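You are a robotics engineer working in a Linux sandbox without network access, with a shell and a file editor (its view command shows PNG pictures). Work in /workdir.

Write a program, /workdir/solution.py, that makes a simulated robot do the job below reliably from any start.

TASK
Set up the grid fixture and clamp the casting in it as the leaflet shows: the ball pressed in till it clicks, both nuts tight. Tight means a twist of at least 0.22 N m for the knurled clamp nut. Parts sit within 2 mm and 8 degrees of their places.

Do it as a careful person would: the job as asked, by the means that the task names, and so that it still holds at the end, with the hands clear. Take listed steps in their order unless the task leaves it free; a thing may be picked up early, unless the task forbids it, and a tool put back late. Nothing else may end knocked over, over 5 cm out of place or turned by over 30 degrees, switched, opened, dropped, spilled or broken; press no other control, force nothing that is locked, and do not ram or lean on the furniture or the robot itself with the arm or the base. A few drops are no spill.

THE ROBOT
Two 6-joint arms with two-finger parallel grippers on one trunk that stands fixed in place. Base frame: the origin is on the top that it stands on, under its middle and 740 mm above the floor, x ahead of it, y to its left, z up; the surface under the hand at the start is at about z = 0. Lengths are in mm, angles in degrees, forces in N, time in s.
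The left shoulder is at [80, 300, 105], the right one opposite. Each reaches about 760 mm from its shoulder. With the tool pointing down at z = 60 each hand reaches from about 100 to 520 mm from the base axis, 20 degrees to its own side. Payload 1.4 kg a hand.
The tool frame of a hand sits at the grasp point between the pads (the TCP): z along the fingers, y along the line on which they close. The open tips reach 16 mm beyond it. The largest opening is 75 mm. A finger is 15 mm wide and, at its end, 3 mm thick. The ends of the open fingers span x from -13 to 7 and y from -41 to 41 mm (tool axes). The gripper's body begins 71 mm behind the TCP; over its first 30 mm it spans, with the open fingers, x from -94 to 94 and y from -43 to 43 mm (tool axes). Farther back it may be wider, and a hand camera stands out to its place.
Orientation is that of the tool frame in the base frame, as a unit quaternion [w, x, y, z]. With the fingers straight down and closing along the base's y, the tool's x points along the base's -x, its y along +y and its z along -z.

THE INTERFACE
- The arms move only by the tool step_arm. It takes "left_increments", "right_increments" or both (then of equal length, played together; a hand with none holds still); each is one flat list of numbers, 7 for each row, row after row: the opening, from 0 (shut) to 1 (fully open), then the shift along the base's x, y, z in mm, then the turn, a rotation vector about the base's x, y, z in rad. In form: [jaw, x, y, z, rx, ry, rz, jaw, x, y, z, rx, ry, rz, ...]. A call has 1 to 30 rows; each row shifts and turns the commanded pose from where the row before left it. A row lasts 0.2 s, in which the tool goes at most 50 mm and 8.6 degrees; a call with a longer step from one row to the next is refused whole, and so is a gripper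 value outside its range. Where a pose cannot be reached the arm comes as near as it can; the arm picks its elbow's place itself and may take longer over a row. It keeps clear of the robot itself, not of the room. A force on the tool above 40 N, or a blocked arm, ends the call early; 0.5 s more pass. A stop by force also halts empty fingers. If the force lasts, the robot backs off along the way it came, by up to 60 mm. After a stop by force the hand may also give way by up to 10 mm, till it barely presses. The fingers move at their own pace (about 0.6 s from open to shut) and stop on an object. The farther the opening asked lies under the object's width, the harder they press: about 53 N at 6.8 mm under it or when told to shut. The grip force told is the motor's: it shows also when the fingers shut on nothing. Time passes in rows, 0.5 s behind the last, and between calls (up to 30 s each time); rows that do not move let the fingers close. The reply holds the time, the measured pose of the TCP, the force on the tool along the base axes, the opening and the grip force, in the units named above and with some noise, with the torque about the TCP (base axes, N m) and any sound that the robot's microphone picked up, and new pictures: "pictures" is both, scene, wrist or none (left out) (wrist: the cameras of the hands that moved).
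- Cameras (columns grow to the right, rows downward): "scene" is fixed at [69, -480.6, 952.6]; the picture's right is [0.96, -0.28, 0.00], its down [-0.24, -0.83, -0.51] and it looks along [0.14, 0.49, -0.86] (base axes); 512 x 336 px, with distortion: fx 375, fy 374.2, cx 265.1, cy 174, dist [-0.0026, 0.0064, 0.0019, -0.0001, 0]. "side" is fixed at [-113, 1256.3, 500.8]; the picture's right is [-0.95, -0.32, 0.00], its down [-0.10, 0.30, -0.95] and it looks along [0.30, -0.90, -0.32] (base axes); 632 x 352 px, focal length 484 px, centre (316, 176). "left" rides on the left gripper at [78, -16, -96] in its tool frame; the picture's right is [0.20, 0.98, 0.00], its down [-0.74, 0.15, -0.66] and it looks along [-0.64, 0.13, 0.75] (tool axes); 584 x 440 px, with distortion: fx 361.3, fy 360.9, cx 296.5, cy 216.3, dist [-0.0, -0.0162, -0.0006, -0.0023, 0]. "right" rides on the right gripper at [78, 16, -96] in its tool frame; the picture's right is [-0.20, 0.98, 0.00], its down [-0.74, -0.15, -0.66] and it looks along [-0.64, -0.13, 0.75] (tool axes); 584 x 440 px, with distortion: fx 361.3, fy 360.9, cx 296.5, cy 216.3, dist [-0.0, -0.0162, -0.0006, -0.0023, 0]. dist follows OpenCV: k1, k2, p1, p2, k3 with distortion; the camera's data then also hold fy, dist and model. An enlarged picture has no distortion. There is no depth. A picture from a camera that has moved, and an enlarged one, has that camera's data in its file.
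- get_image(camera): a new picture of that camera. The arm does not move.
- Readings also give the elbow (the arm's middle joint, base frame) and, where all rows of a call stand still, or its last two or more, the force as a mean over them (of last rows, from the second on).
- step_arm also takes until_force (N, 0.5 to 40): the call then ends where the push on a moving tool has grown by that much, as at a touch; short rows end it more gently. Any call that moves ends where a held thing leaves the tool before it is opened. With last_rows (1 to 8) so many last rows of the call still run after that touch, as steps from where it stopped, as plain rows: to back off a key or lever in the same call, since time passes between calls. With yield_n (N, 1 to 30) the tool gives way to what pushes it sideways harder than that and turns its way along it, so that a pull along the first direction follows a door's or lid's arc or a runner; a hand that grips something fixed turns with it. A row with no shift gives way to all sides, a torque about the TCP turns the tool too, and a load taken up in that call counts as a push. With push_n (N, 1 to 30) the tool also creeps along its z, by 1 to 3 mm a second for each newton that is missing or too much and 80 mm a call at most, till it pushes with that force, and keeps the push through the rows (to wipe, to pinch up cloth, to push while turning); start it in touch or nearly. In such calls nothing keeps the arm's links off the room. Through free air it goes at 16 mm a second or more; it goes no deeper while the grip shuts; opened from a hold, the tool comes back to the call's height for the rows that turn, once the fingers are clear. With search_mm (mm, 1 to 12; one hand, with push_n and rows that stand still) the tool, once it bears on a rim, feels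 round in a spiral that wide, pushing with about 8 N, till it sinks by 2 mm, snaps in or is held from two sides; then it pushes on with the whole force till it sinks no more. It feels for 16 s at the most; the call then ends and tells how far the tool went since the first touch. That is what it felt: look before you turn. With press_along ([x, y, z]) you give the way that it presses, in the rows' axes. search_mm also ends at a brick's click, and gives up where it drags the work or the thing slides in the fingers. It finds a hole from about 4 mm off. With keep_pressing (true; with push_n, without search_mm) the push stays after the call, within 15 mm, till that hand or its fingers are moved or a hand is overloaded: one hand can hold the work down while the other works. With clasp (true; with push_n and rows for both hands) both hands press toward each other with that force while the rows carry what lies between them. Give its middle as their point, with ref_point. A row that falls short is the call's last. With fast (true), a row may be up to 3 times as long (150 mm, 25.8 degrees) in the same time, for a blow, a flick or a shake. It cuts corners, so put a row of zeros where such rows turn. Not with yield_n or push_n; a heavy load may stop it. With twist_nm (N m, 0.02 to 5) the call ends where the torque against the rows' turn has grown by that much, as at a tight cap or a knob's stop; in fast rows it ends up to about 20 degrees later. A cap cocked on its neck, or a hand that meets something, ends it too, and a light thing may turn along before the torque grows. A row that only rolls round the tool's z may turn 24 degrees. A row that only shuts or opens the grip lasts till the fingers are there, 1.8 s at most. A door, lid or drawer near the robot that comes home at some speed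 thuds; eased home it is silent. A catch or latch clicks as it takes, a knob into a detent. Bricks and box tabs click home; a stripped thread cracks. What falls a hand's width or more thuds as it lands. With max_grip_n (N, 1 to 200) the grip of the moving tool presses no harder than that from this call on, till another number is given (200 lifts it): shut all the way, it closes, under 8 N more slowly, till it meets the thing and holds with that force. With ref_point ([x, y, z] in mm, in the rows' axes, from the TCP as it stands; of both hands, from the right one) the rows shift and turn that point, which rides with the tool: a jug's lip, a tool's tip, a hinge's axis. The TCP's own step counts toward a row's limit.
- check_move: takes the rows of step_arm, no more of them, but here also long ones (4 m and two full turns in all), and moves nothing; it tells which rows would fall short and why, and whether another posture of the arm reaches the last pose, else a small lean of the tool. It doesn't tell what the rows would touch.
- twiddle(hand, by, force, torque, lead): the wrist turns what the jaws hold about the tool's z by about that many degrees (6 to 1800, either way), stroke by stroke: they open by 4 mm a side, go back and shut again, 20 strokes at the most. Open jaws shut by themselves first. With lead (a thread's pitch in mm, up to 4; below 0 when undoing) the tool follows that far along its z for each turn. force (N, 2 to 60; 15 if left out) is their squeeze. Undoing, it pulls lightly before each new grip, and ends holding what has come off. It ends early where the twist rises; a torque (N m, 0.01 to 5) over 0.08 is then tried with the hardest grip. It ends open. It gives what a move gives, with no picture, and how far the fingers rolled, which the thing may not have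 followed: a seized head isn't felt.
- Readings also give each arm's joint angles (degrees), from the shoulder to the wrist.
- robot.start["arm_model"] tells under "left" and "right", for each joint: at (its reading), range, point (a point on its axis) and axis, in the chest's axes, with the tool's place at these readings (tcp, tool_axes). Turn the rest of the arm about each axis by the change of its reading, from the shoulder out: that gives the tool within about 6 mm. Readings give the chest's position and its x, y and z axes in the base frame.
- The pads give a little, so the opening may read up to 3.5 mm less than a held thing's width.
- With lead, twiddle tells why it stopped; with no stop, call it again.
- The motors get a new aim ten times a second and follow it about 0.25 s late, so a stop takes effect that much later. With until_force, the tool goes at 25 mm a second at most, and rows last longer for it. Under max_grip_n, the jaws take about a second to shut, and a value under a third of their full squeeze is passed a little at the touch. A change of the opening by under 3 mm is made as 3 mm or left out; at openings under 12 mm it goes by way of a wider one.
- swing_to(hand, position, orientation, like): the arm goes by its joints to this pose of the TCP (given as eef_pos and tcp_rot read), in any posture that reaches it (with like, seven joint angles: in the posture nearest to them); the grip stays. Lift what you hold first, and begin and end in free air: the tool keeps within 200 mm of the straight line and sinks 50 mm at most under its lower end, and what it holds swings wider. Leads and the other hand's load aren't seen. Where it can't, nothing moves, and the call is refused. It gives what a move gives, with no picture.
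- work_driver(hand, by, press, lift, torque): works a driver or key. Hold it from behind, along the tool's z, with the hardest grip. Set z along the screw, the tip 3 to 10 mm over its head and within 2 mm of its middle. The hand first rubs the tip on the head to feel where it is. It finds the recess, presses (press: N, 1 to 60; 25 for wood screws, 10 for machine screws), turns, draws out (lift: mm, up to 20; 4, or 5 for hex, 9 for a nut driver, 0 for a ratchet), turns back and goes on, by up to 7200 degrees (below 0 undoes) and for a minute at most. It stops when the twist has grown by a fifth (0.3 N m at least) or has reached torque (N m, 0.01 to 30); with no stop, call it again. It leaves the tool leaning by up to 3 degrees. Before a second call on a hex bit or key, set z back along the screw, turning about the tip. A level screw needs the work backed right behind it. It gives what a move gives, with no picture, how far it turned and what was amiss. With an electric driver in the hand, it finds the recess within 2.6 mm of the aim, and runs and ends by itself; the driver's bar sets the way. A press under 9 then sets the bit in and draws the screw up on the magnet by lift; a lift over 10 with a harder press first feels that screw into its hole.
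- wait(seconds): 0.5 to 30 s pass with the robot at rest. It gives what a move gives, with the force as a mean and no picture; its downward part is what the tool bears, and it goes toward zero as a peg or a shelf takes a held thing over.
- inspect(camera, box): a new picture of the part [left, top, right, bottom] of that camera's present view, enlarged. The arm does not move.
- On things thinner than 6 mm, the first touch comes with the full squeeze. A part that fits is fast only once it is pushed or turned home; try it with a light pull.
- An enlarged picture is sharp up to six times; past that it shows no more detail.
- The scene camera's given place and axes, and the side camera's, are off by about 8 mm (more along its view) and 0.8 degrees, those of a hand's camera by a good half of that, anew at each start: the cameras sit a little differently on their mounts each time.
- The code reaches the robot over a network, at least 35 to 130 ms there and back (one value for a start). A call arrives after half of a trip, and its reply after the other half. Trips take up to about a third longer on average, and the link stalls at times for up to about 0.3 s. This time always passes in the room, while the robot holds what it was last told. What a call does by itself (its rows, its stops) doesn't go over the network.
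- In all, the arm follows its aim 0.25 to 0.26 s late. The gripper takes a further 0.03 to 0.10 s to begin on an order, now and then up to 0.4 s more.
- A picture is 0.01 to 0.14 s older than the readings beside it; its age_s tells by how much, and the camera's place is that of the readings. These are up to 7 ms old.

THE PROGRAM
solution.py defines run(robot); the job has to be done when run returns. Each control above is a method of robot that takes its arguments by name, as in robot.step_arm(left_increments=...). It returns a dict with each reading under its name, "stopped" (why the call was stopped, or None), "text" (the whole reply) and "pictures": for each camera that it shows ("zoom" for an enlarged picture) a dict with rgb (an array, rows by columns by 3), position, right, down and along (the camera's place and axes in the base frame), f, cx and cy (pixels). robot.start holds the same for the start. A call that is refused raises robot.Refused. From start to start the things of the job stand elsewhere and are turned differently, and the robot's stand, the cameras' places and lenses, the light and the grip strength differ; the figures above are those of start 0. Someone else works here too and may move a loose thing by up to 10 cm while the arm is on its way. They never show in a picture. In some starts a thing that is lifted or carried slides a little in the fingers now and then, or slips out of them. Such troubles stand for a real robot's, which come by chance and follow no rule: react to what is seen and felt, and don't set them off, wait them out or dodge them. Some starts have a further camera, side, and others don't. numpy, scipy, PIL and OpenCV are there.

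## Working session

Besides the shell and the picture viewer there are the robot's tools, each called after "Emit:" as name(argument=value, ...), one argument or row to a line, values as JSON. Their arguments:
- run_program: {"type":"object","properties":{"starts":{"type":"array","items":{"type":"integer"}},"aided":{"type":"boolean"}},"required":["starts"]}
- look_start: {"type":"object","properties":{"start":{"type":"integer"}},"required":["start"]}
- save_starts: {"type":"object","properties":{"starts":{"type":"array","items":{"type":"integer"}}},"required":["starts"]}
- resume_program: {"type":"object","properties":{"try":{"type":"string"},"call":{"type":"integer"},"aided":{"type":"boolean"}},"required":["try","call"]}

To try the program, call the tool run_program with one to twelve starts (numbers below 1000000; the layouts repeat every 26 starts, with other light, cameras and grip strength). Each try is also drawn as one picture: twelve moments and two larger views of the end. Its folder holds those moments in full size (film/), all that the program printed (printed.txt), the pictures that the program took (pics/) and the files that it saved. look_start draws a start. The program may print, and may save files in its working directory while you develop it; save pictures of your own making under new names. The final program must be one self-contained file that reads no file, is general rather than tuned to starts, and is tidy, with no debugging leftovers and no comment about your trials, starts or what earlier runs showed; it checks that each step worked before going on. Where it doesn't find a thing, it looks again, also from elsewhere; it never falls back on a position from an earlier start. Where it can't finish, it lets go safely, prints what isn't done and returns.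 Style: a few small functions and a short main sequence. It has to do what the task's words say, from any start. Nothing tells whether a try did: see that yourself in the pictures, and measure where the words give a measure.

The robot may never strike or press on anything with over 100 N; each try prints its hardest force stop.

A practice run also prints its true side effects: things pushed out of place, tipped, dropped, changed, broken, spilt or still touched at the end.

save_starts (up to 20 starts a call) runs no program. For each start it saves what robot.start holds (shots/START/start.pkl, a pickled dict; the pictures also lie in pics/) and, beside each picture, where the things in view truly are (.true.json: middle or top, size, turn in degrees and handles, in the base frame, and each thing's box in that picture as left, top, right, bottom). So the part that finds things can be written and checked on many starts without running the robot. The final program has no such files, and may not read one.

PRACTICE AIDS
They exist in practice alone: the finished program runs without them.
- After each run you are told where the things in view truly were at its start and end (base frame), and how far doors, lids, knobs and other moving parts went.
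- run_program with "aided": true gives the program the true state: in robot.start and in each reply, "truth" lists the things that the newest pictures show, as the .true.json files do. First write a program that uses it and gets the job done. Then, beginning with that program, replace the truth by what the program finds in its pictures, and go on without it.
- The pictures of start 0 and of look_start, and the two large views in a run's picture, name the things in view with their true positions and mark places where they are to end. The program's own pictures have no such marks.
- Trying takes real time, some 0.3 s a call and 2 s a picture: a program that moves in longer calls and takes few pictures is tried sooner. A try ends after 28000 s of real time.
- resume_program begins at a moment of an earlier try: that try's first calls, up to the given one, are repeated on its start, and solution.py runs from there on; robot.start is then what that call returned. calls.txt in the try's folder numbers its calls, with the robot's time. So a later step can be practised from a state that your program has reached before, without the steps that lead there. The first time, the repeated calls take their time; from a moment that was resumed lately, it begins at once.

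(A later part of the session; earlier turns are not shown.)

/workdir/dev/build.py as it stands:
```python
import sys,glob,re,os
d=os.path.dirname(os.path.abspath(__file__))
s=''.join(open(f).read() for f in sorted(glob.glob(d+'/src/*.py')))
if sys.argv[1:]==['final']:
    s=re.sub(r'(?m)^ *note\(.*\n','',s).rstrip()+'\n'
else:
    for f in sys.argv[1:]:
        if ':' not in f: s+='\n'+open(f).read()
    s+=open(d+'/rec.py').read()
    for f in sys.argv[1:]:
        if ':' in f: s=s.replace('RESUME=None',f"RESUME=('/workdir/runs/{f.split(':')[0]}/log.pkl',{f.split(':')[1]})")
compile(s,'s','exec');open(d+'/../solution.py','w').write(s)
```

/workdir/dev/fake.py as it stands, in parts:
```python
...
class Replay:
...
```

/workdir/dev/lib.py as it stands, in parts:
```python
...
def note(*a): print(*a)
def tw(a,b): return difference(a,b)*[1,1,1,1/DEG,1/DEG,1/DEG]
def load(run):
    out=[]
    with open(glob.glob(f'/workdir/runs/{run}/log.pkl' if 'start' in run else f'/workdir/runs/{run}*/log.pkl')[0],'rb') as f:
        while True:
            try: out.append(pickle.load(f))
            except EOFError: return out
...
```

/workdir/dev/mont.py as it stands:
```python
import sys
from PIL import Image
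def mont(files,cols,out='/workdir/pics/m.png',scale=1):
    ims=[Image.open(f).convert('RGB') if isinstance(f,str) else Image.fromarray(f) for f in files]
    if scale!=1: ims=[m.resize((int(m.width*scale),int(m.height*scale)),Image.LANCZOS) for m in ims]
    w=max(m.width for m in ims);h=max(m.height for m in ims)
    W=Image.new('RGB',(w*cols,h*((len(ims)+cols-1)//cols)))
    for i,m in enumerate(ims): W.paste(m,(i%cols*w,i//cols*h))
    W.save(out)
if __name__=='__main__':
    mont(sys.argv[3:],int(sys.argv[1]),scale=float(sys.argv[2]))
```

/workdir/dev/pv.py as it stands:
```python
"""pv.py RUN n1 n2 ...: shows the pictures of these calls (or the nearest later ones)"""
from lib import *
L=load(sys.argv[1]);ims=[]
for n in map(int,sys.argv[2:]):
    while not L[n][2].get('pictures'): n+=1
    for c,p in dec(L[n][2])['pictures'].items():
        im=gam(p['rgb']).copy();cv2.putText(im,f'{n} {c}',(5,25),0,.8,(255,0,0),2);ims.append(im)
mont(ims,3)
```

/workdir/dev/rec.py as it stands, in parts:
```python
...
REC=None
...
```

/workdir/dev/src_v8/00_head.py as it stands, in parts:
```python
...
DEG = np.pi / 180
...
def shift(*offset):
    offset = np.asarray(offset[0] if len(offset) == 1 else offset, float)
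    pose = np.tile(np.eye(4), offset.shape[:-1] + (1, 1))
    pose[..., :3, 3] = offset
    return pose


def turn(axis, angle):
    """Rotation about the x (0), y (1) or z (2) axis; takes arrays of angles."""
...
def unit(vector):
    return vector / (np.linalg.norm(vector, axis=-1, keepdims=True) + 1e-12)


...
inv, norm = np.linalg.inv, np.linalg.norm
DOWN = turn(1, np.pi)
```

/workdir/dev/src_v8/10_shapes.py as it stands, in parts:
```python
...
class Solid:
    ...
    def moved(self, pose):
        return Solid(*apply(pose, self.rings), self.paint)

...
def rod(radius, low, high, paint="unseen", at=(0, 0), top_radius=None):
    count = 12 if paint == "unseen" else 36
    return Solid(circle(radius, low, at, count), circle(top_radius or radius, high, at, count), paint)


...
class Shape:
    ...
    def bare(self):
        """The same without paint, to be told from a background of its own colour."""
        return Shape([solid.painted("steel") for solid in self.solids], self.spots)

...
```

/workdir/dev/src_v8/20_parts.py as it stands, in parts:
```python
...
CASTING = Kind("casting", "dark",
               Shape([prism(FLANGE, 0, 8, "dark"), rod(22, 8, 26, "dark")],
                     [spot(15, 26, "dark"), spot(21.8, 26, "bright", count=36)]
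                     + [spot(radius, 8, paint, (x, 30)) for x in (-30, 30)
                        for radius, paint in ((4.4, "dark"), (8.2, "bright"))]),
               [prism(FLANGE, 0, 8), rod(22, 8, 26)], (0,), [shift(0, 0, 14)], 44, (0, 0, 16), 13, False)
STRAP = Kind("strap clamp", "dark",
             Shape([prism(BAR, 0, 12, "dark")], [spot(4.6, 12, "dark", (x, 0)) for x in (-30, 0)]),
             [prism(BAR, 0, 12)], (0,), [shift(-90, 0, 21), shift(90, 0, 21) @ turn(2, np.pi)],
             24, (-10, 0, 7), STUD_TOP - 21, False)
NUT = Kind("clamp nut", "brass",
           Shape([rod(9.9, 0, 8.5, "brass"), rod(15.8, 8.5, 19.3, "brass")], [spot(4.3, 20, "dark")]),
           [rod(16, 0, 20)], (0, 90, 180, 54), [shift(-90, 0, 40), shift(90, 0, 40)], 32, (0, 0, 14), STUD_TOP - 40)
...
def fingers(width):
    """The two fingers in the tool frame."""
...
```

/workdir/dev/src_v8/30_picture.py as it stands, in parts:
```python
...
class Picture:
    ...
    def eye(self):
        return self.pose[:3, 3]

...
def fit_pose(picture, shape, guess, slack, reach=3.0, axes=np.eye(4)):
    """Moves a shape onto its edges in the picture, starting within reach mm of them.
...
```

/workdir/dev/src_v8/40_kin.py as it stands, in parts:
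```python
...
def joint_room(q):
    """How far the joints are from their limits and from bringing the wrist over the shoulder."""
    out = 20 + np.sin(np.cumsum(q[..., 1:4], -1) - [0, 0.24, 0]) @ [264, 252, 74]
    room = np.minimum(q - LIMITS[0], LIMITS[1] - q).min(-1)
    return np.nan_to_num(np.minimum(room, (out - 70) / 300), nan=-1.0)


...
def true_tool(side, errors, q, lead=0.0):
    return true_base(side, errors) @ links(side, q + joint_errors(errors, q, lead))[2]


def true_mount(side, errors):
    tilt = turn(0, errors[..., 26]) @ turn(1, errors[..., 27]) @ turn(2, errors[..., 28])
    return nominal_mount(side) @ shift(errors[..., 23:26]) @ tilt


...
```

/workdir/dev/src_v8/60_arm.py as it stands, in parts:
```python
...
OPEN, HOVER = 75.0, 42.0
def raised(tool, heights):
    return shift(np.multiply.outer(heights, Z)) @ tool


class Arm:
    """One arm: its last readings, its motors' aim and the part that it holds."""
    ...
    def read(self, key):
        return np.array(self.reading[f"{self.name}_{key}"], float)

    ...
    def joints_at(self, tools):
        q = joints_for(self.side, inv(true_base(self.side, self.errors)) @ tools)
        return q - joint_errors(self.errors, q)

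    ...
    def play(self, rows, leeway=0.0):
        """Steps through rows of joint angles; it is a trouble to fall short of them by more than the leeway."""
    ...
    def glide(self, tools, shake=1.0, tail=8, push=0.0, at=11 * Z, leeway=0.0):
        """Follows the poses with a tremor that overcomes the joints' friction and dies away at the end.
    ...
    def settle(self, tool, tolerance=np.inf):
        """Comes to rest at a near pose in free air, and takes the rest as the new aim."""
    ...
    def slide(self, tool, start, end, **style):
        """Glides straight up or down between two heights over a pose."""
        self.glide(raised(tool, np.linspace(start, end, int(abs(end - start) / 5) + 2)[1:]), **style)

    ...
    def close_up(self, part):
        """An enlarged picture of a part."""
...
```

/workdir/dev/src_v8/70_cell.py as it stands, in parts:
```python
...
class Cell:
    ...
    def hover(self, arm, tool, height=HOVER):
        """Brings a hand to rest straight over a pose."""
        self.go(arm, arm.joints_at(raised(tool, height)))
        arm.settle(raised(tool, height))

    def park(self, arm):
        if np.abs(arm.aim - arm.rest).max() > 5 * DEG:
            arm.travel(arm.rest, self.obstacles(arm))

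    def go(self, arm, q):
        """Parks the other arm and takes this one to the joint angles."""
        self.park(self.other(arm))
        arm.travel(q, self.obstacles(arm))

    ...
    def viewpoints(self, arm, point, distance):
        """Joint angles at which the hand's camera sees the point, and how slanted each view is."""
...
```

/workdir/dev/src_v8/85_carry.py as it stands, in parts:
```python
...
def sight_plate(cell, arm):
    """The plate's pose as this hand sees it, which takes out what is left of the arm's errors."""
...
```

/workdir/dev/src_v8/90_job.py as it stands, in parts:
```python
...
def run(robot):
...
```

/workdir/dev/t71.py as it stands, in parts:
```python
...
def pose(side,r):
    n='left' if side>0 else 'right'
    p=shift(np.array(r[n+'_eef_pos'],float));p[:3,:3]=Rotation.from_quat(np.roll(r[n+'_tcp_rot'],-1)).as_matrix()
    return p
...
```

View /workdir/pics/m.png

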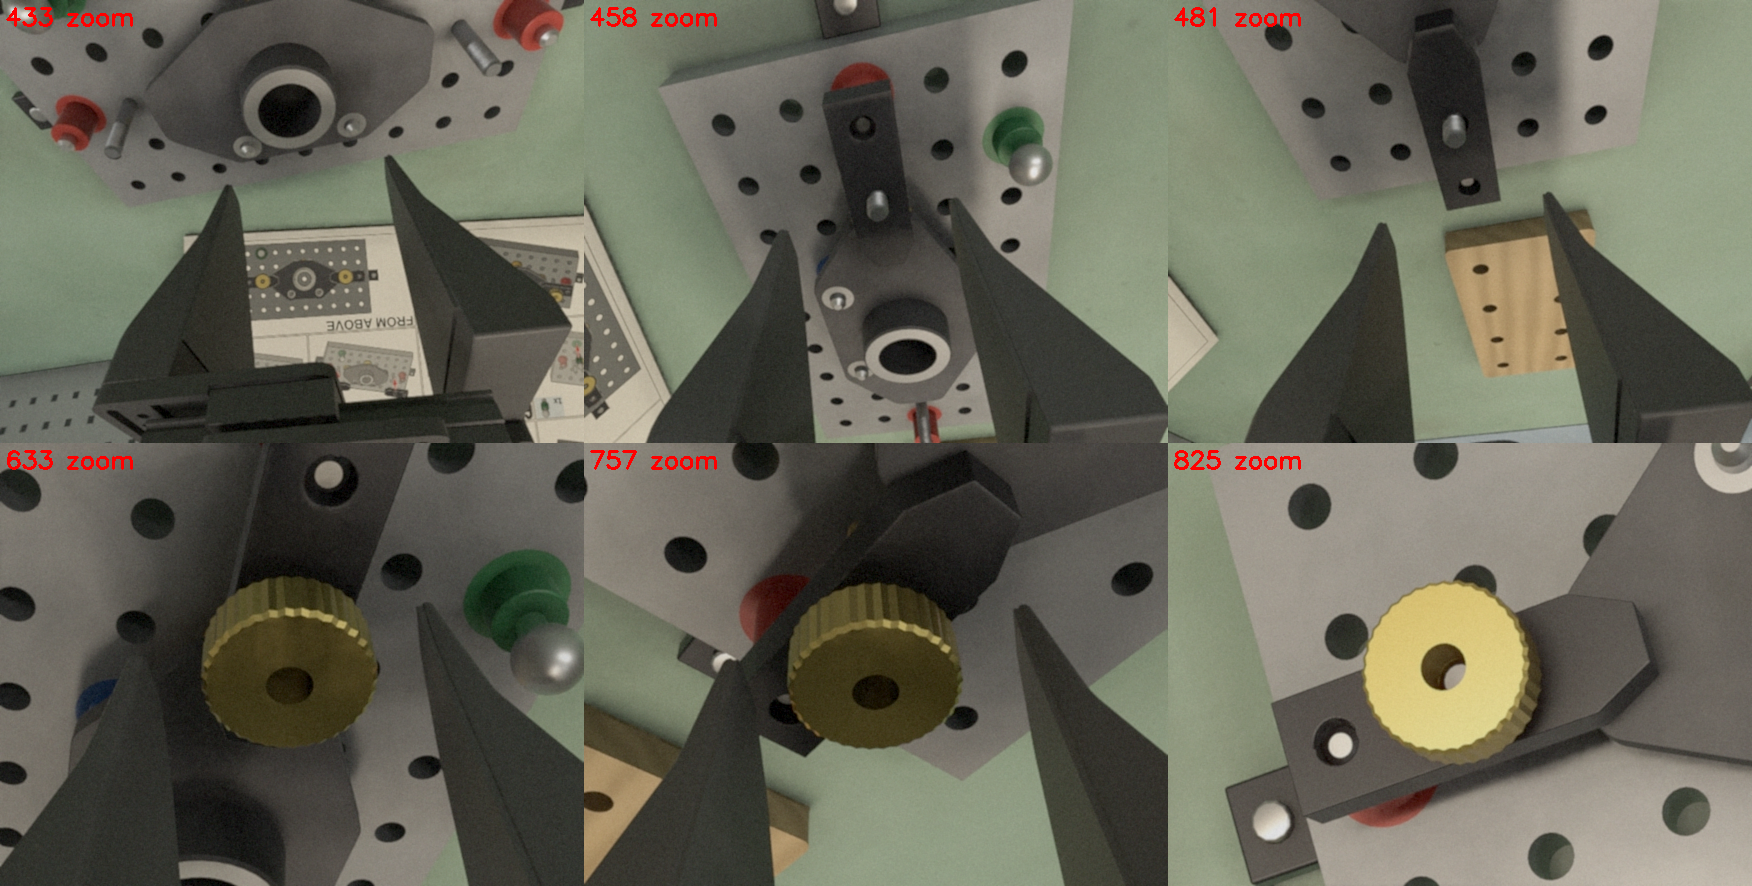

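```bash
cd /workdir/dev && export OMP_NUM_THREADS=1 OPENBLAS_NUM_THREADS=1 && python3 - <<'EOF'
from lib import *
L=load('033_start64')
for i in list(range(722,758)):
    n,k,r=L[i]
    if n=='step_arm': print(i,len(k['right_increments'])//7,np.array(r['right_eef_pos']),np.array(r['right_wrist_force']),np.array(r['right_wrist_torque']),r['right_grip_width'],r['right_grip_force'],[l for l in r['text'].split('\n') if 'heard' in l])
print({l for n,k,r in L for l in r.get('text','').split('\n') if 'heard' in l})
EOF
ls /workdir/runs/033_start64/ /workdir/runs/033_start64/film
```

```text
722 4 [347.1 -45.2  83.5] [ 1.1 -0.2 -0.2] [-0.03 -0.05 -0.04] 30.6 59.8 []
723 30 [350.  -41.4  83. ] [3.5 3.5 0.9] [-0.13  0.06  0.12] 30.4 59.1 []
724 12 [351.  -41.9  82.3] [3.2 1.1 1.6] [-0.12  0.12  0.07] 30.4 58.0 []
725 4 [351.  -42.   82.3] [1.1 1.1 0. ] [0.02 0.04 0.01] 52.2 0.0 []
726 30 [348.3 -45.1  82.8] [1.4 2.2 0.6] [-0.04 -0.06 -0.02] 52.2 0.0 []
727 17 [349.  -44.7  82.8] [0.3 0.5 0.2] [ 0.01 -0.08  0.  ] 52.2 0.1 []
730 4 [348.  -45.5  82.6] [-0.4  0.7  0.9] [-0.23  0.2  -0.05] 30.8 59.7 []
731 30 [348.4 -40.6  82.1] [ 2.8  0.3 -0.2] [0.22 0.05 0.12] 30.8 60.6 []
732 12 [350.6 -41.2  81.5] [ 1.2 -0.1  0.1] [ 0.22 -0.31 -0.01] 30.8 60.0 []
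733 4 [350.5 -41.1  81.5] [1.5 0.6 0. ] [-0.03 -0.03 -0.01] 52.0 0.0 []
734 30 [346.8 -45.5  82. ] [4.7 4.6 2.1] [-0.09 -0.03 -0.03] 52.0 0.0 []
735 17 [347.4 -44.5  82.5] [1.9 1.8 0.8] [-0.05 -0.02  0.01] 52.0 0.1 []
738 4 [347.  -44.8  82.3] [2.4 2.9 0.3] [-0.29  0.29 -0.03] 30.6 59.8 []
739 30 [350.  -41.5  81.4] [3.  0.9 1.5] [-0.22  0.24  0.52] 30.4 60.6 []
740 12 [350.6 -41.6  81.2] [4.8 0.9 1.3] [-0.03  0.12  0.73] 30.8 60.2 []
741 4 [351.9 -40.   81.3] [1.  1.1 0.3] [-0.04 -0.04  0.05] 51.8 0.1 []
742 30 [347.1 -44.6  80.6] [5.2 5.1 1.3] [-0.05 -0.01 -0.07] 51.8 0.1 []
743 17 [347.1 -44.2  81.2] [1.2 2.2 0.1] [-0.01  0.   -0.02] 51.8 0.0 []
746 4 [346.4 -44.8  81.3] [ 2.3  2.3 -0.3] [-0.24  0.18 -0.02] 30.1 59.0 []
747 5 [346.  -44.4  81. ] [-0.2 -2.   0.1] [-0.1   0.18  0.81] 30.6 60.0 []
748 4 [342.9 -46.1  81. ] [-2.1 -2.6 -1.8] [-0.02  0.01  0.06] 51.8 0.0 []
749 11 [347.6 -43.8  80.6] [1.6 1.6 0.5] [-0.04  0.   -0.04] 51.8 0.1 []
752 4 [346.8 -45.3  80.4] [-0.7  0.9 -0.4] [ 0.15 -0.38 -0.03] 30.1 60.2 []
753 3 [346.8 -45.4  80.3] [-1.4 -0.8 -0.8] [-0.3   0.12  0.45] 30.1 59.4 []
754 4 [345.9 -46.   80.5] [0.6 1.4 0.2] [-0.03  0.02  0.1 ] 52.2 0.0 []
755 9 [347.7 -46.6  81.6] [ 0.2  1.1 -0.3] [-0.03 -0.02 -0.05] 52.2 0.0 []
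{'heard: snap'}
/workdir/runs/033_start64/:
calls.txt
film
film.png
log.pkl
notes.txt
pics
printed.txt
solution.py

/workdir/runs/033_start64/film:
00_0s.png
01_59s.png
02_161s.png
03_277s.png
04_547s.png
05_885s.png
06_1224s.png
07_1512s.png
08_2067s.png
09_2541s.png
10_3290s.png
11_3473s.png
```

View /workdir/runs/033_start64/film.png

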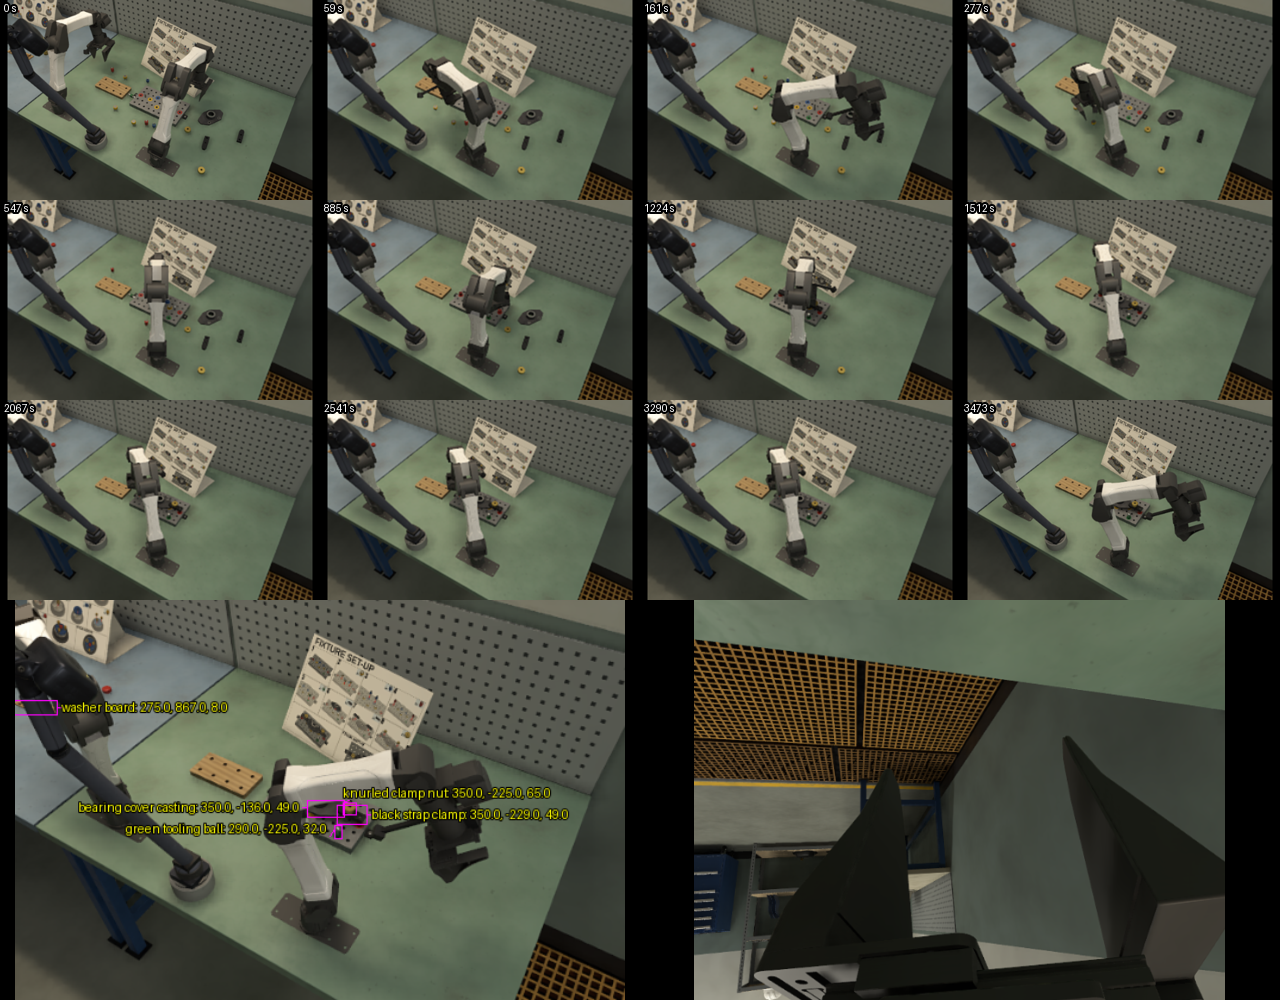

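```bash
cd /workdir/dev && export OMP_NUM_THREADS=1 OPENBLAS_NUM_THREADS=1 && cat grab.py fake.py | head -70; SRC=src_v8 timeout 570 python3 grab.py 033_start64 430 830 | tail -3
```

```text
"""Replays a run and pickles the cell with the wide pictures taken between two calls: SRC=.. grab.py RUN from to"""
from fake import *
import lib,copy
name,a,b=sys.argv[1],int(sys.argv[2]),int(sys.argv[3])
lib.note=lambda *a:None
R=Replay(name,b);pics=[];O=lib.Cell.take_stock;C=[]
def ts(s,p):
    C[:]=[s]
    if R.n>=a: pics.append((R.n,p))
    return O(s,p)
lib.Cell.take_stock=ts
try: lib.run(R)
except End: pass
c=C[0]
pickle.dump(dict(values=c.calibration.values,floors=c.floors,furniture=c.furniture,pics=pics,start=R.start,
  parts=[(KINDS.index(p.kind),p.pose,p.support,[i for i,x in enumerate(p.kind.places) if x is p.place],p.done) for p in c.parts]),open(f'g_{name}.pkl','wb'))
from lib import *
class Fake:
    class Refused(Exception): pass
    def __init__(s,n): s.start=pickle.load(open(f'../shots/{n}/start.pkl','rb'))
class End(BaseException): pass
class Replay:
    class Refused(Exception): pass
    def __init__(s,run,upto=10**9):
        s.L=load(run);s.start=dec(s.L[0][2]);s.n=0;s.upto=upto
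    def __getattr__(s,name):
        def f(**k):
            s.n+=1
            if s.n>=len(s.L) or s.n>s.upto: raise End
            n,kk,r=s.L[s.n]
            if n!=name: print('MISMATCH',s.n,n,name);raise End
            if 'refused' in r: raise s.Refused(r['refused'])
            return dec(r)
        return f
def frame(tb,name):
    while tb:
        if tb.tb_frame.f_code.co_name==name: return tb.tb_frame.f_locals
        tb=tb.tb_next
```

```bash
cd /workdir/dev && export OMP_NUM_THREADS=1 OPENBLAS_NUM_THREADS=1 && cat > grab2.py <<'EOF'
"""Replays a run and pickles all wide pictures between two calls with the plate fitted: SRC=.. grab2.py RUN from to"""
from fake import *
import lib,copy
name,a,b=sys.argv[1],int(sys.argv[2]),int(sys.argv[3])
lib.note=lambda *a:None
R=Replay(name,b);pics=[];O=lib.sight_plate;OL=lib.Arm.look;st={}
def lk(s): st['w']=OL(s);return st['w']
def sp(c,arm):
    r=O(c,arm)
    if R.n>=a: pics.append((R.n,st['w'],r))
    return r
lib.Arm.look,lib.sight_plate=lk,sp
try: lib.run(R)
except End: pass
pickle.dump(pics,open(f'h_{name}.pkl','wb'));print(len(pics))
EOF
SRC=src_v8 timeout 570 python3 grab2.py 033_start64 430 830; python3 pv.py 033_start64 503 632 650 658 756 824
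```

```text
48
```

View /workdir/pics/m.png

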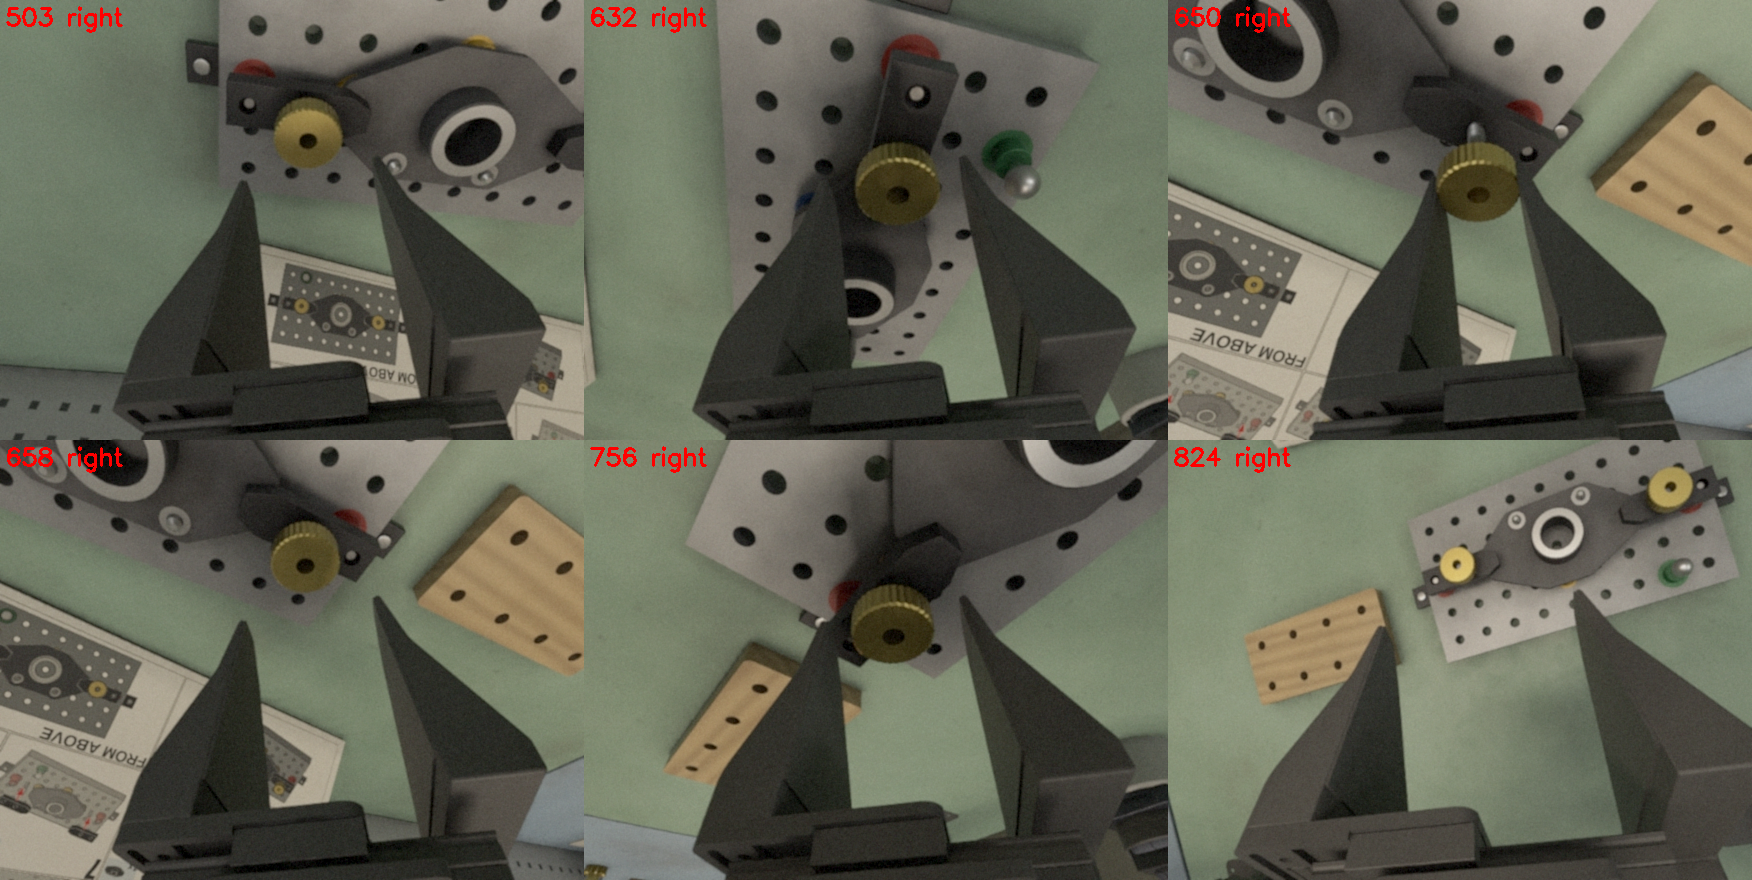

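```bash
cd /workdir/dev && export OMP_NUM_THREADS=1 OPENBLAS_NUM_THREADS=1 && grep -n "leg casting\|leg clamp nut\|stroke" /workdir/runs/033_start44/notes.txt | cut -c1-120; SRC=src_v8 timeout 500 python3 grab2.py 033_start44 400 830; cat > t77.py <<'EOF'
from fake import *
for name in sys.argv[1:]:
    print(name)
    for n,p,plate in pickle.load(open(f'h_{name}.pkl','rb'))[::2]:
        base=[s.moved(p.tool) for s in fingers(p.width)]
        nuts=[s.moved(plate@pl@shift(0,0,-3)) for pl in NUT.places for s in [rod(17,-4,24)]]
        straps=[s.moved(plate@pl) for pl in STRAP.places for s in STRAP.hull]
        o=f'{n} '
        for K,pl,scr in ((CASTING,CASTING.places[0],nuts+straps),(STRAP,STRAP.places[0],nuts),(STRAP,STRAP.places[1],nuts)):
            p.screens=base+scr
            f=fit_pose(p,K.shape.bare(),plate@pl,[1,1,2,2*DEG,2*DEG,2*DEG],2)
            t=tw(inv(plate@pl)@f.pose,np.eye(4))
            o+=f"| {f.support:.2f} {f.count:3} z{t[2]:5.1f} rx{t[3]:5.1f} ry{t[4]:5.1f} " if f.count>25 else '|'+' '*33
        print(o)
EOF
python3 t77.py 033_start64 033_start44
```

```text
244:[416 911] leg casting 20.0 right from [ 451.01 -382.05   15.73] 1 tilt 15 to [ 344.97 -140.32   36.  ] 1 tilt 15 spa
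284:[486 0] leg clamp nut 17.0 right from [ 149.28 -483.13   13.5 ] 1 tilt 0 to [ 343.1 -230.3   62. ] 1 tilt 0 span 32
297:[509 0] stroke right 41 0.0
353:[638 0] leg clamp nut 17.0 right from [ 179.73 -178.79   14.23] 1 tilt 5 to [346.84 -50.34  62.  ] 1 tilt 5 span 32
367:[661 0] stroke right 41 5.0
The fixture is set up and the casting is clamped.
39
033_start64
432 | 0.79 509 z -1.4 rx -0.7 ry  0.1 |                                 |                                 
457 | 0.84 357 z -0.5 rx -0.8 ry -0.4 |                                 | 0.95  91 z -0.8 rx -0.1 ry -0.6 
480 | 0.90  40 z -0.3 rx -0.7 ry  0.0 | 0.73  55 z -0.9 rx -0.1 ry  0.8 |                                 
503 | 0.79 361 z -0.8 rx -0.8 ry -0.4 | 0.94  33 z  0.3 rx  1.0 ry  1.3 | 0.83 119 z -0.7 rx -0.9 ry -0.4 
517 | 0.83 171 z -0.5 rx  0.1 ry -0.0 |                                 | 0.92 116 z -0.6 rx -0.6 ry -0.1 
533 | 0.83 175 z -0.5 rx  0.1 ry -0.1 |                                 | 0.92 117 z -0.9 rx -0.8 ry -0.2 
549 | 0.83 171 z -0.5 rx  0.0 ry -0.1 |                                 | 0.94 119 z -0.7 rx -0.5 ry -0.3 
565 | 0.84 175 z -0.5 rx  0.0 ry -0.1 |                                 | 0.92 118 z -0.9 rx -0.9 ry -0.2 
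581 | 0.84 173 z -0.4 rx  0.2 ry -0.1 |                                 | 0.92 120 z -0.8 rx -0.7 ry -0.1 
610 | 0.83 167 z -0.6 rx  0.1 ry -0.1 |                                 | 0.90 118 z -0.6 rx -0.6 ry -0.2 
632 | 0.83 165 z -0.5 rx  0.1 ry  0.0 |                                 | 0.87 115 z -1.0 rx -0.5 ry  0.3 
658 | 0.85 347 z -0.8 rx -0.5 ry  0.6 | 0.78 115 z -0.3 rx  1.3 ry  0.0 |                                 
672 | 0.88 228 z -1.0 rx  0.5 ry  1.7 | 0.84  98 z  0.2 rx -0.0 ry  0.7 |                                 
688 | 0.87 208 z -1.2 rx  0.3 ry  1.7 | 0.88 103 z  0.2 rx -0.0 ry  0.5 |                                 
704 | 0.87 222 z -1.1 rx  0.4 ry  1.7 | 0.84  94 z  0.1 rx  0.2 ry  0.8 |                                 
720 | 0.87 222 z -1.2 rx  0.4 ry  1.8 | 0.87  92 z  0.1 rx -0.4 ry  0.7 |                                 
736 | 0.88 229 z -0.9 rx  0.5 ry  1.7 | 0.85  92 z  0.0 rx  0.3 ry  0.8 |                                 
750 | 0.85 213 z -0.9 rx  0.4 ry  1.9 | 0.89  95 z  0.2 rx -0.7 ry  0.8 |                                 
762 | 0.85 223 z -0.9 rx  0.4 ry  1.7 | 0.87  93 z  0.0 rx -0.6 ry  0.9 |                                 
774 | 0.88 227 z -1.1 rx  0.5 ry  1.8 | 0.87  97 z -0.1 rx -0.7 ry  1.0 |                                 
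786 | 0.84 216 z -0.9 rx  0.4 ry  1.8 | 0.83  92 z  0.1 rx -0.6 ry  0.8 |                                 
798 | 0.85 225 z -0.9 rx  0.4 ry  1.8 | 0.91  93 z -0.0 rx -0.5 ry  0.9 |                                 
810 | 0.85 216 z -0.9 rx  0.5 ry  1.7 | 0.91  96 z  0.0 rx -0.8 ry  1.0 |                                 
824 | 0.83 361 z -0.8 rx -0.3 ry  0.2 | 0.44  46 z -0.3 rx -0.2 ry -0.1 | 0.77  66 z -0.5 rx -0.9 ry -0.4 
033_start44
403 | 0.16  47 z -1.7 rx -1.1 ry  0.8 |                                 |                                 
440 | 0.81 477 z -1.3 rx -0.8 ry  0.2 |                                 |                                 
463 | 0.87  40 z -0.3 rx -0.7 ry  0.5 | 0.88  87 z -0.9 rx -0.2 ry  0.3 |                                 
485 | 0.91  46 z  1.1 rx -0.4 ry  0.3 |                                 | 0.91  76 z -1.0 rx -0.6 ry  1.0 
508 | 0.80 447 z -0.9 rx -0.6 ry -0.4 |                                 | 0.83 123 z -0.6 rx -1.0 ry -0.2 
522 | 0.81 162 z  0.1 rx  0.1 ry  0.2 |                                 | 0.89 114 z -0.9 rx -0.1 ry  0.3 
538 | 0.79 161 z  0.1 rx  0.0 ry  0.2 |                                 | 0.86 111 z -0.8 rx -0.1 ry  0.4 
554 | 0.81 162 z  0.0 rx  0.1 ry  0.2 |                                 | 0.87 113 z -0.7 rx  0.2 ry  0.3 
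570 | 0.81 166 z  0.2 rx -0.0 ry  0.1 |                                 | 0.86 111 z -0.9 rx -0.1 ry  0.4 
586 | 0.80 161 z  0.2 rx  0.0 ry  0.1 |                                 | 0.87 112 z -0.7 rx  0.1 ry  0.4 
618 | 0.81 163 z  0.2 rx -0.1 ry  0.3 |                                 | 0.87 115 z -0.8 rx  0.1 ry  0.4 
635 | 0.81 159 z -0.1 rx  0.1 ry  0.3 |                                 | 0.89 116 z -1.0 rx -0.1 ry  0.5 
660 | 0.87 353 z -0.9 rx -0.4 ry  0.8 | 0.77 110 z -0.3 rx  0.9 ry -0.3 |                                 
674 | 0.88 196 z -0.4 rx  0.4 ry  1.7 | 0.80  90 z -0.6 rx -0.5 ry  0.4 |                                 
690 | 0.87 208 z -0.8 rx  0.5 ry  1.8 | 0.79  90 z -0.6 rx -0.8 ry  0.4 |                                 
706 | 0.89 206 z -1.0 rx  0.5 ry  1.9 | 0.80  83 z -0.7 rx -0.6 ry  0.6 |                                 
722 | 0.89 219 z -0.9 rx  0.4 ry  1.8 | 0.79  84 z -0.6 rx -1.0 ry  0.5 |                                 
738 | 0.88 223 z -0.8 rx  0.4 ry  1.7 | 0.79  85 z -0.7 rx -0.8 ry  0.5 |                                 
776 | 0.91 243 z -1.0 rx  0.4 ry  1.5 | 0.79  77 z -0.9 rx -0.7 ry  0.9 |                                 
793 | 0.88 229 z -1.2 rx  0.3 ry  1.6 | 0.81  87 z -0.9 rx -0.5 ry  1.0 |                                 
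```

```bash
cd /workdir/dev && python3 - <<'EOF'
import glob,re,numpy as np
Z=[]
for d in sorted(glob.glob('/workdir/runs/03*')):
    T=open(d+'/notes.txt').read().split('\n');last=None;firm=False
    for l in T+['] leg ']:
        if 'seated clamp nut' in l: last=float(l.split('[')[2].split()[2])
        if 'firm' in l: firm=True
        if '] leg ' in l and firm: Z.append((last,d[14:]));firm=False
Z.sort();print(len(Z));print(np.array([z for z,_ in Z]));print(Z[-4:])
EOF
sed -n '/^\[62[0-9] /,/^\[66[0-9] /p' /workdir/runs/033_start62/notes.txt | grep -v check_move | cut -c1-150 | head -30;  sed -n '/^\[34[0-9] /,/^\[39[0-9] /p' /workdir/runs/033_start66/notes.txt | grep -v check_move | cut -c1-150 | head -20
```

```text
86
[-7.13 -7.13 -7.12 -7.1  -7.1  -7.1  -7.09 -7.08 -7.06 -7.05 -7.05 -7.04
 -7.04 -7.03 -7.   -6.99 -6.98 -6.91 -6.91 -6.88 -6.86 -6.85 -6.85 -6.84
 -6.84 -6.84 -6.83 -6.82 -6.81 -6.8  -6.8  -6.8  -6.79 -6.79 -6.79 -6.77
 -6.77 -6.77 -6.76 -6.76 -6.76 -6.75 -6.75 -6.74 -6.73 -6.73 -6.73 -6.72
 -6.72 -6.7  -6.7  -6.7  -6.69 -6.68 -6.68 -6.68 -6.68 -6.67 -6.67 -6.67
 -6.66 -6.65 -6.64 -6.63 -6.61 -6.61 -6.6  -6.6  -6.6  -6.6  -6.59 -6.59
 -6.59 -6.58 -6.55 -6.53 -6.52 -6.48 -6.46 -6.46 -6.46 -6.44 -6.43 -6.41
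 -6.36 -4.99]
[(-6.43, '033_start44'), (-6.41, '031_start28'), (-6.36, '033_start17'), (-4.99, '033_start64')]
[620 1446]   down [ 1.28  1.59  1.18  0.51 -0.49 -0.12] [-3.2 -2.8  0.5]
[621 1450]   home [ 1.16  1.7   1.77  0.52 -0.61  0.04] [-1.2 -0.5 -1.7]
[624 0]   plate 0.98 151 [-0.33  0.77  0.89  0.3  -0.05 -0.15]
[625 0]   seated clamp nut 0.53 143 [-2.23  0.16  3.32 -0.49 -2.6  -0.01] [0.18 0.18 0.53 0.13]
[630 0]   plate 1.0 315 [-0.08  1.14  0.9   0.32 -0.06 -0.19]
[631 0]   seated clamp nut 0.22 60 [-2.46 -0.31  5.11 -0.18 -0.71 -0.  ] [0.13 0.13 0.22 0.1 ]
[636 0]   plate 0.98 328 [ 0.23  0.35  1.36  0.13 -0.11  0.03]
[637 0]   seated clamp nut 0.63 166 [-2.21  0.7   5.91  0.07 -1.89  0.  ] [0.31 0.31 0.63 0.54]
[637 0] TROUBLE the clamp nut did not sit in its place
[637 0] leg clamp nut 20.0 left from [359.33  50.29  81.9 ] 1 tilt 17 to [358.59  47.63  62.  ] 1 tilt 15 span 32
[644 0] loose clamp nut 0 0.59 [ 0.34  2.51 -3.06 -0.    0.01 -0.  ]
[645 1485]   at grip 50 [ 0.04  0.19  1.36 -0.1  -0.29 -0.27] [-2.   1.2 -0.1]
[651 0]   held 0.89 205 [-1.51 -0.08  2.22  1.81 -4.34 -0.59]
[652 0]   plate 0.98 219 [ 0.69  0.22 -0.13  0.01 -0.13  0.04]
[655 1510]   over [ 0.02 -0.23  0.42  0.15  0.03 -0.02]
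[656 1516]   down [ 0.02  0.33  0.07  0.02 -0.2   0.31] [-0.8  0.7  1.7]
[657 1520]   home [ 0.1   0.24  0.21 -0.07 -0.15  0.15] [ 1.  -1.2  0.9]
[660 0]   plate 1.0 242 [ 1.15  0.79 -0.31  0.   -0.08  0.08]
[340 711]   down [ 0.84 -0.32  0.79 -0.15  0.35 -0.07] [-1.3 -0.6 -0.5]
[341 715]   home [ 0.37 -0.98  0.01 -0.12 -0.12 -0.05] [5.3 0.9 0.5]
[344 0]   plate 1.0 384 [ 0.56 -0.95  0.03  0.03 -0.01 -0.01]
[345 0]   seated heel post 0.73 202 [ 0.13 -0.1  -0.32  0.02 -0.15 -0.  ] [0.73 0.73 0.35 0.18]
[348 0] leg tooling ball 63.0 left from [470.45  -8.39   9.17] 0 tilt 17 to [ 179.76 -107.42    9.  ] 0 tilt 15 span 18
[359 0] loose tooling ball 0.69 0.72 [ 3.94  0.63 -1.53  2.26  2.37  0.01]
[359 0] TROUBLE the left arm can't reach that far
[362 0] leg tooling ball 72.0 left from [474.4   -7.76   7.24] 0 tilt 19 to [ 179.76 -107.42    9.  ] 0 tilt 20 span 18
[367 0] loose tooling ball 0.78 0.72 [ 0.29 -0.46 -0.52 -0.28 -0.29  0.04]
[368 786]   at grip 32 [ 0.39  0.45  3.65 -0.15 -0.39 -0.14] [ 1.2 -1.1 -0.1]
[376 0]   held 0.75 267 [ 1.32  0.26 -2.11 -0.13  0.62 -0.34]
[379 808] leg tooling ball 36.0 right from [ 184.85 -112.22    9.  ] 0 tilt 35 to [ 437.93 -227.2    22.  ] 1 tilt 55 span 18
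[389 0] loose tooling ball 0.82 0.79 [-0.09 -4.41 -0.82  1.46  1.55 -0.06]
[390 834]   at grip 34 [-0.25  0.41  0.26 -0.07  0.1  -0.12] [ 0.5  0.3 -0.5]
```

```bash
cd /workdir/dev && ls -t exp | head; cat exp/$(ls -t exp | head -1) | head -40; sed -n '476,484p;630,637p' /workdir/runs/033_start64/calls.txt
```

```text
i1.py
c1.py
o1.py
s2.py
e6.py
e5.py
e4.py
e3.py
e2.py
pre.py
_insert=insert
class Done(BaseException): pass
def gl(self,tools,shake,tail,force,tip):
    goals = self.joints_at(np.array(tools));q=goals[-1]
    z=(links(self.side,q+1e-3*np.vstack([np.zeros(6),np.eye(6)]))[2]@tip)[:,2,3]
    goals=goals-np.outer(force,(z[1:]-z[0])/[80,80,80,16,12,10])
    shakes = np.r_[[shake] * len(goals), np.linspace(shake, 0.35, tail), 0]
    shakes *= (-1) ** np.arange(len(shakes))
    rows = np.vstack([goals, [goals[-1]] * (tail + 1)]) + shakes[:, None] * DITHER
    self.play(np.vstack([self.rows([goals[0]], 10)[:-1], rows]))
def insert(cell,leg):
    if REC.n<125: return _insert(cell,leg)
    try:
        arm,entry=leg.arm,leg.part.kind.entry
        tool=line_up(cell,leg,entry+20)
        turns=np.arange(16);pat=turn(2,2.4*turns)[:,:3,0]*np.sqrt(turns)[:,None]*0.9
        arm.settle(raised(tool,entry+4),1.0)
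        for sh in (1.0,1.4):
          for o in pat:
            t=shift(o)@tool
            arm.glide(raised(t,[entry+4]*3),sh,tail=2);a=tw(arm.tool,tool)
            gl(arm,raised(t,np.r_[np.linspace(entry+4,entry-2,6),np.linspace(entry-2,entry-5,8)]),sh,4,np.r_[np.linspace(0,.5,6),np.linspace(.5,2.5,8)],arm.held@shift(0,0,-14))
            note('peck',sh,o[:2],a[:3],tw(arm.tool,tool),arm.read('wrist_force'),'tip',(arm.tool@arm.held@shift(0,0,-14))[:3,3]-(tool@arm.held)[:3,3])
          arm.slide(tool,entry-14,entry+20,tail=2);sight_held(arm)
    finally: raise Done
_r0=run
def run(robot):
    try:_r0(robot)
    except Done: pass
476 1074.3 s step_arm
477 1078.2 s step_arm
478 1079.8 s step_arm
479 1082.7 s step_arm
480 1082.8 s get_image
481 1083.0 s inspect
482 1084.5 s check_move
483 1084.5 s check_move
484 1088.7 s step_arm
630 1451.4 s step_arm
631 1453.8 s step_arm
632 1453.8 s get_image
633 1454.0 s inspect
634 1457.2 s step_arm
635 1457.6 s check_move
636 1457.7 s check_move
637 1463.7 s step_arm
```

```bash
cd /workdir/dev && cat > exp/j1.py <<'EOF'
_adv=advance
class Done(BaseException): pass
def views(cell,strap,arm,qs,tag):
    for q in qs:
        arm.opening=OPEN;cell.go(arm,q);arm.play(np.array([q]*3))
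        plate=sight_plate(cell,arm);p=arm.close_up(strap)
        f=fit_pose(p,STRAP.shape.bare(),plate@strap.place,[1,1,2,2*DEG,2*DEG,2*DEG],2)
        note('VIEW',tag,round(f.support,2),f.count,tw(inv(plate@strap.place)@f.pose,np.eye(4)))
def advance(cell,kind,whim):
    if REC.n<634: return _adv(cell,kind,whim)
    try:
        strap=[p for p in cell.parts if p.kind is STRAP and p.place is STRAP.places[0]][0]
        arm=cell.arms[1];cell.park(cell.arms[0])
        q,sl=cell.viewpoints(arm,strap.body,190)
        cam=(true_tool(arm.side,arm.errors,q)@true_mount(arm.side,arm.errors))[:,:3,3]-strap.body
        qs=[]
        for d in ([-1,0,0],[0,1,0],[-.7,.7,0]):
            qs.append(q[np.argmax(unit(cam)@d+0.5*sl-0.05*np.abs(q[:,5]))])
        views(cell,strap,arm,qs,'before')
        for x in (-19,22):
            touch=shift(x,0,12)@turn(2,np.pi/2)@DOWN@shift(-16*Z)
            offers=[strap.pose@shift(x,0,12)@turn(2,a)@DOWN@shift(-16*Z) for a in (0,np.pi)]
            tool=max(offers,key=lambda t:joint_room(arm.joints_at(t)))
            arm.opening=8;cell.hover(arm,tool,25);arm.settle(raised(tool,5),0.7)
            for push in (0,4,8,12):
                arm.glide(raised(tool,[-2,-2]),0.6,2,push,15*Z);note('press',x,push,tw(arm.tool,tool),arm.read('wrist_force'))
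            arm.slide(tool,-5,HOVER,tail=2)
            views(cell,strap,arm,qs,f'after{x}')
    except Trouble as t: note('TROUBLE',t)
    finally: raise Done
_r0=run
def run(robot):
    try:_r0(robot)
    except Done: pass
EOF
python3 build.py exp/j1.py 033_start64:634
```

```text
(no output)
```

Emit:
resume_program(
  try="033_start64",
  call=634,
)

```text
start 64: the program ran to its end; ended at 1598 s after 70 calls; force stops 0; side effects: none; picture: runs/034_start64/film.png
truly, at the start (base frame, mm): yellow rest pad middle [428.0, 147.0, 14.0], turned 31.0 degrees; yellow rest pad middle [177.0, -89.0, 14.0], turned 174.0 degrees; yellow rest pad middle [209.0, 49.0, 14.0], turned 28.0 degrees; blue locating pin middle [211.0, -188.0, 21.0], turned -17.0 degrees; blue locating pin middle [468.0, 18.0, 21.0], turned -49.0 degrees; red heel post middle [204.0, -147.0, 22.0], turned 52.0 degrees; red heel post middle [437.0, 247.0, 22.0], turned 9.0 degrees; bearing cover casting middle [420.0, -398.0, 13.0], turned 150.0 degrees; black strap clamp middle [257.0, -445.0, 6.0], turned -169.0 degrees; black strap clamp middle [381.0, -574.0, 6.0], turned 8.0 degrees; green tooling ball middle [330.0, 30.0, 9.0], turned 175.0 degrees; knurled clamp nut middle [112.0, -492.0, 10.0], turned 115.0 degrees; knurled clamp nut middle [278.0, -339.0, 10.0], turned 108.0 degrees; locator block middle [330.0, 160.0, 9.0], turned -90.0 degrees; fixture leaflet middle [636.0, -79.0, 133.0], turned -102.0 degrees
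truly, at the end (base frame, mm): yellow rest pad middle [350.0, -75.0, 22.0], turned -42.0 degrees; yellow rest pad middle [320.0, -135.0, 22.0], turned 151.0 degrees; yellow rest pad middle [350.0, -195.0, 22.0], turned 16.0 degrees; blue locating pin middle [380.0, -105.0, 29.0], turned -52.0 degrees; red heel post middle [350.0, -15.0, 30.0], turned 79.0 degrees; red heel post middle [350.0, -255.0, 30.0], turned 156.0 degrees; bearing cover casting middle [350.0, -136.0, 49.0], turned -90.0 degrees; black strap clamp middle [349.0, -42.0, 49.0], turned -90.0 degrees; black strap clamp middle [350.0, -229.0, 49.0], turned 91.0 degrees; green tooling ball middle [290.0, -225.0, 32.0], turned -162.0 degrees; knurled clamp nut middle [112.0, -492.0, 10.0], turned 115.0 degrees; knurled clamp nut middle [350.0, -225.0, 65.0], turned 98.0 degrees; locator block middle [330.0, 160.0, 9.0], turned -90.0 degrees; fixture leaflet middle [636.0, -79.0, 133.0], turned -102.0 degrees; washer board middle [275.0, 867.0, 8.0], turned -90.0 degrees
calls 704 real 285 cpu 180
```

```bash
cd /workdir/dev && export OMP_NUM_THREADS=1 OPENBLAS_NUM_THREADS=1 && grep "VIEW\|press -\|press 2\|TROUBLE" /workdir/runs/034_start64/notes.txt | tail -17 | cut -c1-150; python3 pv.py 034_start64 $(grep VIEW /workdir/runs/034_start64/notes.txt | sed 's/^\[\([0-9]*\) .*/\1/' | tr '\n' ' ')
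```

```text
[639 0] VIEW before 0.72 203 [0.71 0.12 0.13 0.69 0.11 0.25]
[645 0] VIEW before 0.65 169 [ 1.6  -0.15 -0.1   1.   -0.14  0.07]
[650 0] VIEW before 0.76 220 [ 1.05  0.2   0.34  1.37  0.07 -0.02]
[657 1527] press -19 0 [-0.01  1.38  3.85  0.47 -0.38  0.04] [5.3 3.3 3.4]
[658 1529] press -19 4 [ 0.54  0.6   2.98  0.43 -0.43  0.02] [ 1.3 -0.4  5.4]
[659 1530] press -19 8 [ 0.24  1.05  2.28  0.44 -0.27  0.02] [ 2.7  3.5 11.5]
[660 1532] press -19 12 [ 0.29  0.59  1.48  0.44 -0.27  0.02] [-1.7 -1.9 11.2]
[666 0] VIEW after-19 0.66 189 [ 0.78 -0.06  0.45  0.79 -1.25  0.54]
[672 0] VIEW after-19 0.65 167 [ 1.6  -0.21  0.01  0.33 -1.67  0.14]
[677 0] VIEW after-19 0.67 198 [ 0.97 -0.08  0.58  0.91 -1.49  0.18]
[684 1575] press 22 0 [ 0.16  0.01  3.16  0.2  -0.18 -0.17] [1.9 2.4 4.8]
[685 1577] press 22 4 [ 0.01 -0.13  2.68  0.32 -0.23  0.01] [0.9 1.1 7.5]
[686 1579] press 22 8 [-0.37  0.44  1.88  0.32 -0.23  0.12] [ 1.6 -0.9  8.5]
[687 1580] press 22 12 [-0.13 -0.16  1.38  0.33 -0.07  0.  ] [ 1.1  1.1 13.6]
[693 0] VIEW after22 0.68 195 [ 0.55  0.16 -0.56  0.33  0.14  0.47]
[699 0] VIEW after22 0.66 180 [ 1.43 -0.05 -1.13  0.06 -0.09  0.23]
[704 0] VIEW after22 0.71 216 [ 0.94  0.43 -0.68  0.5  -0.08 -0.03]
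```

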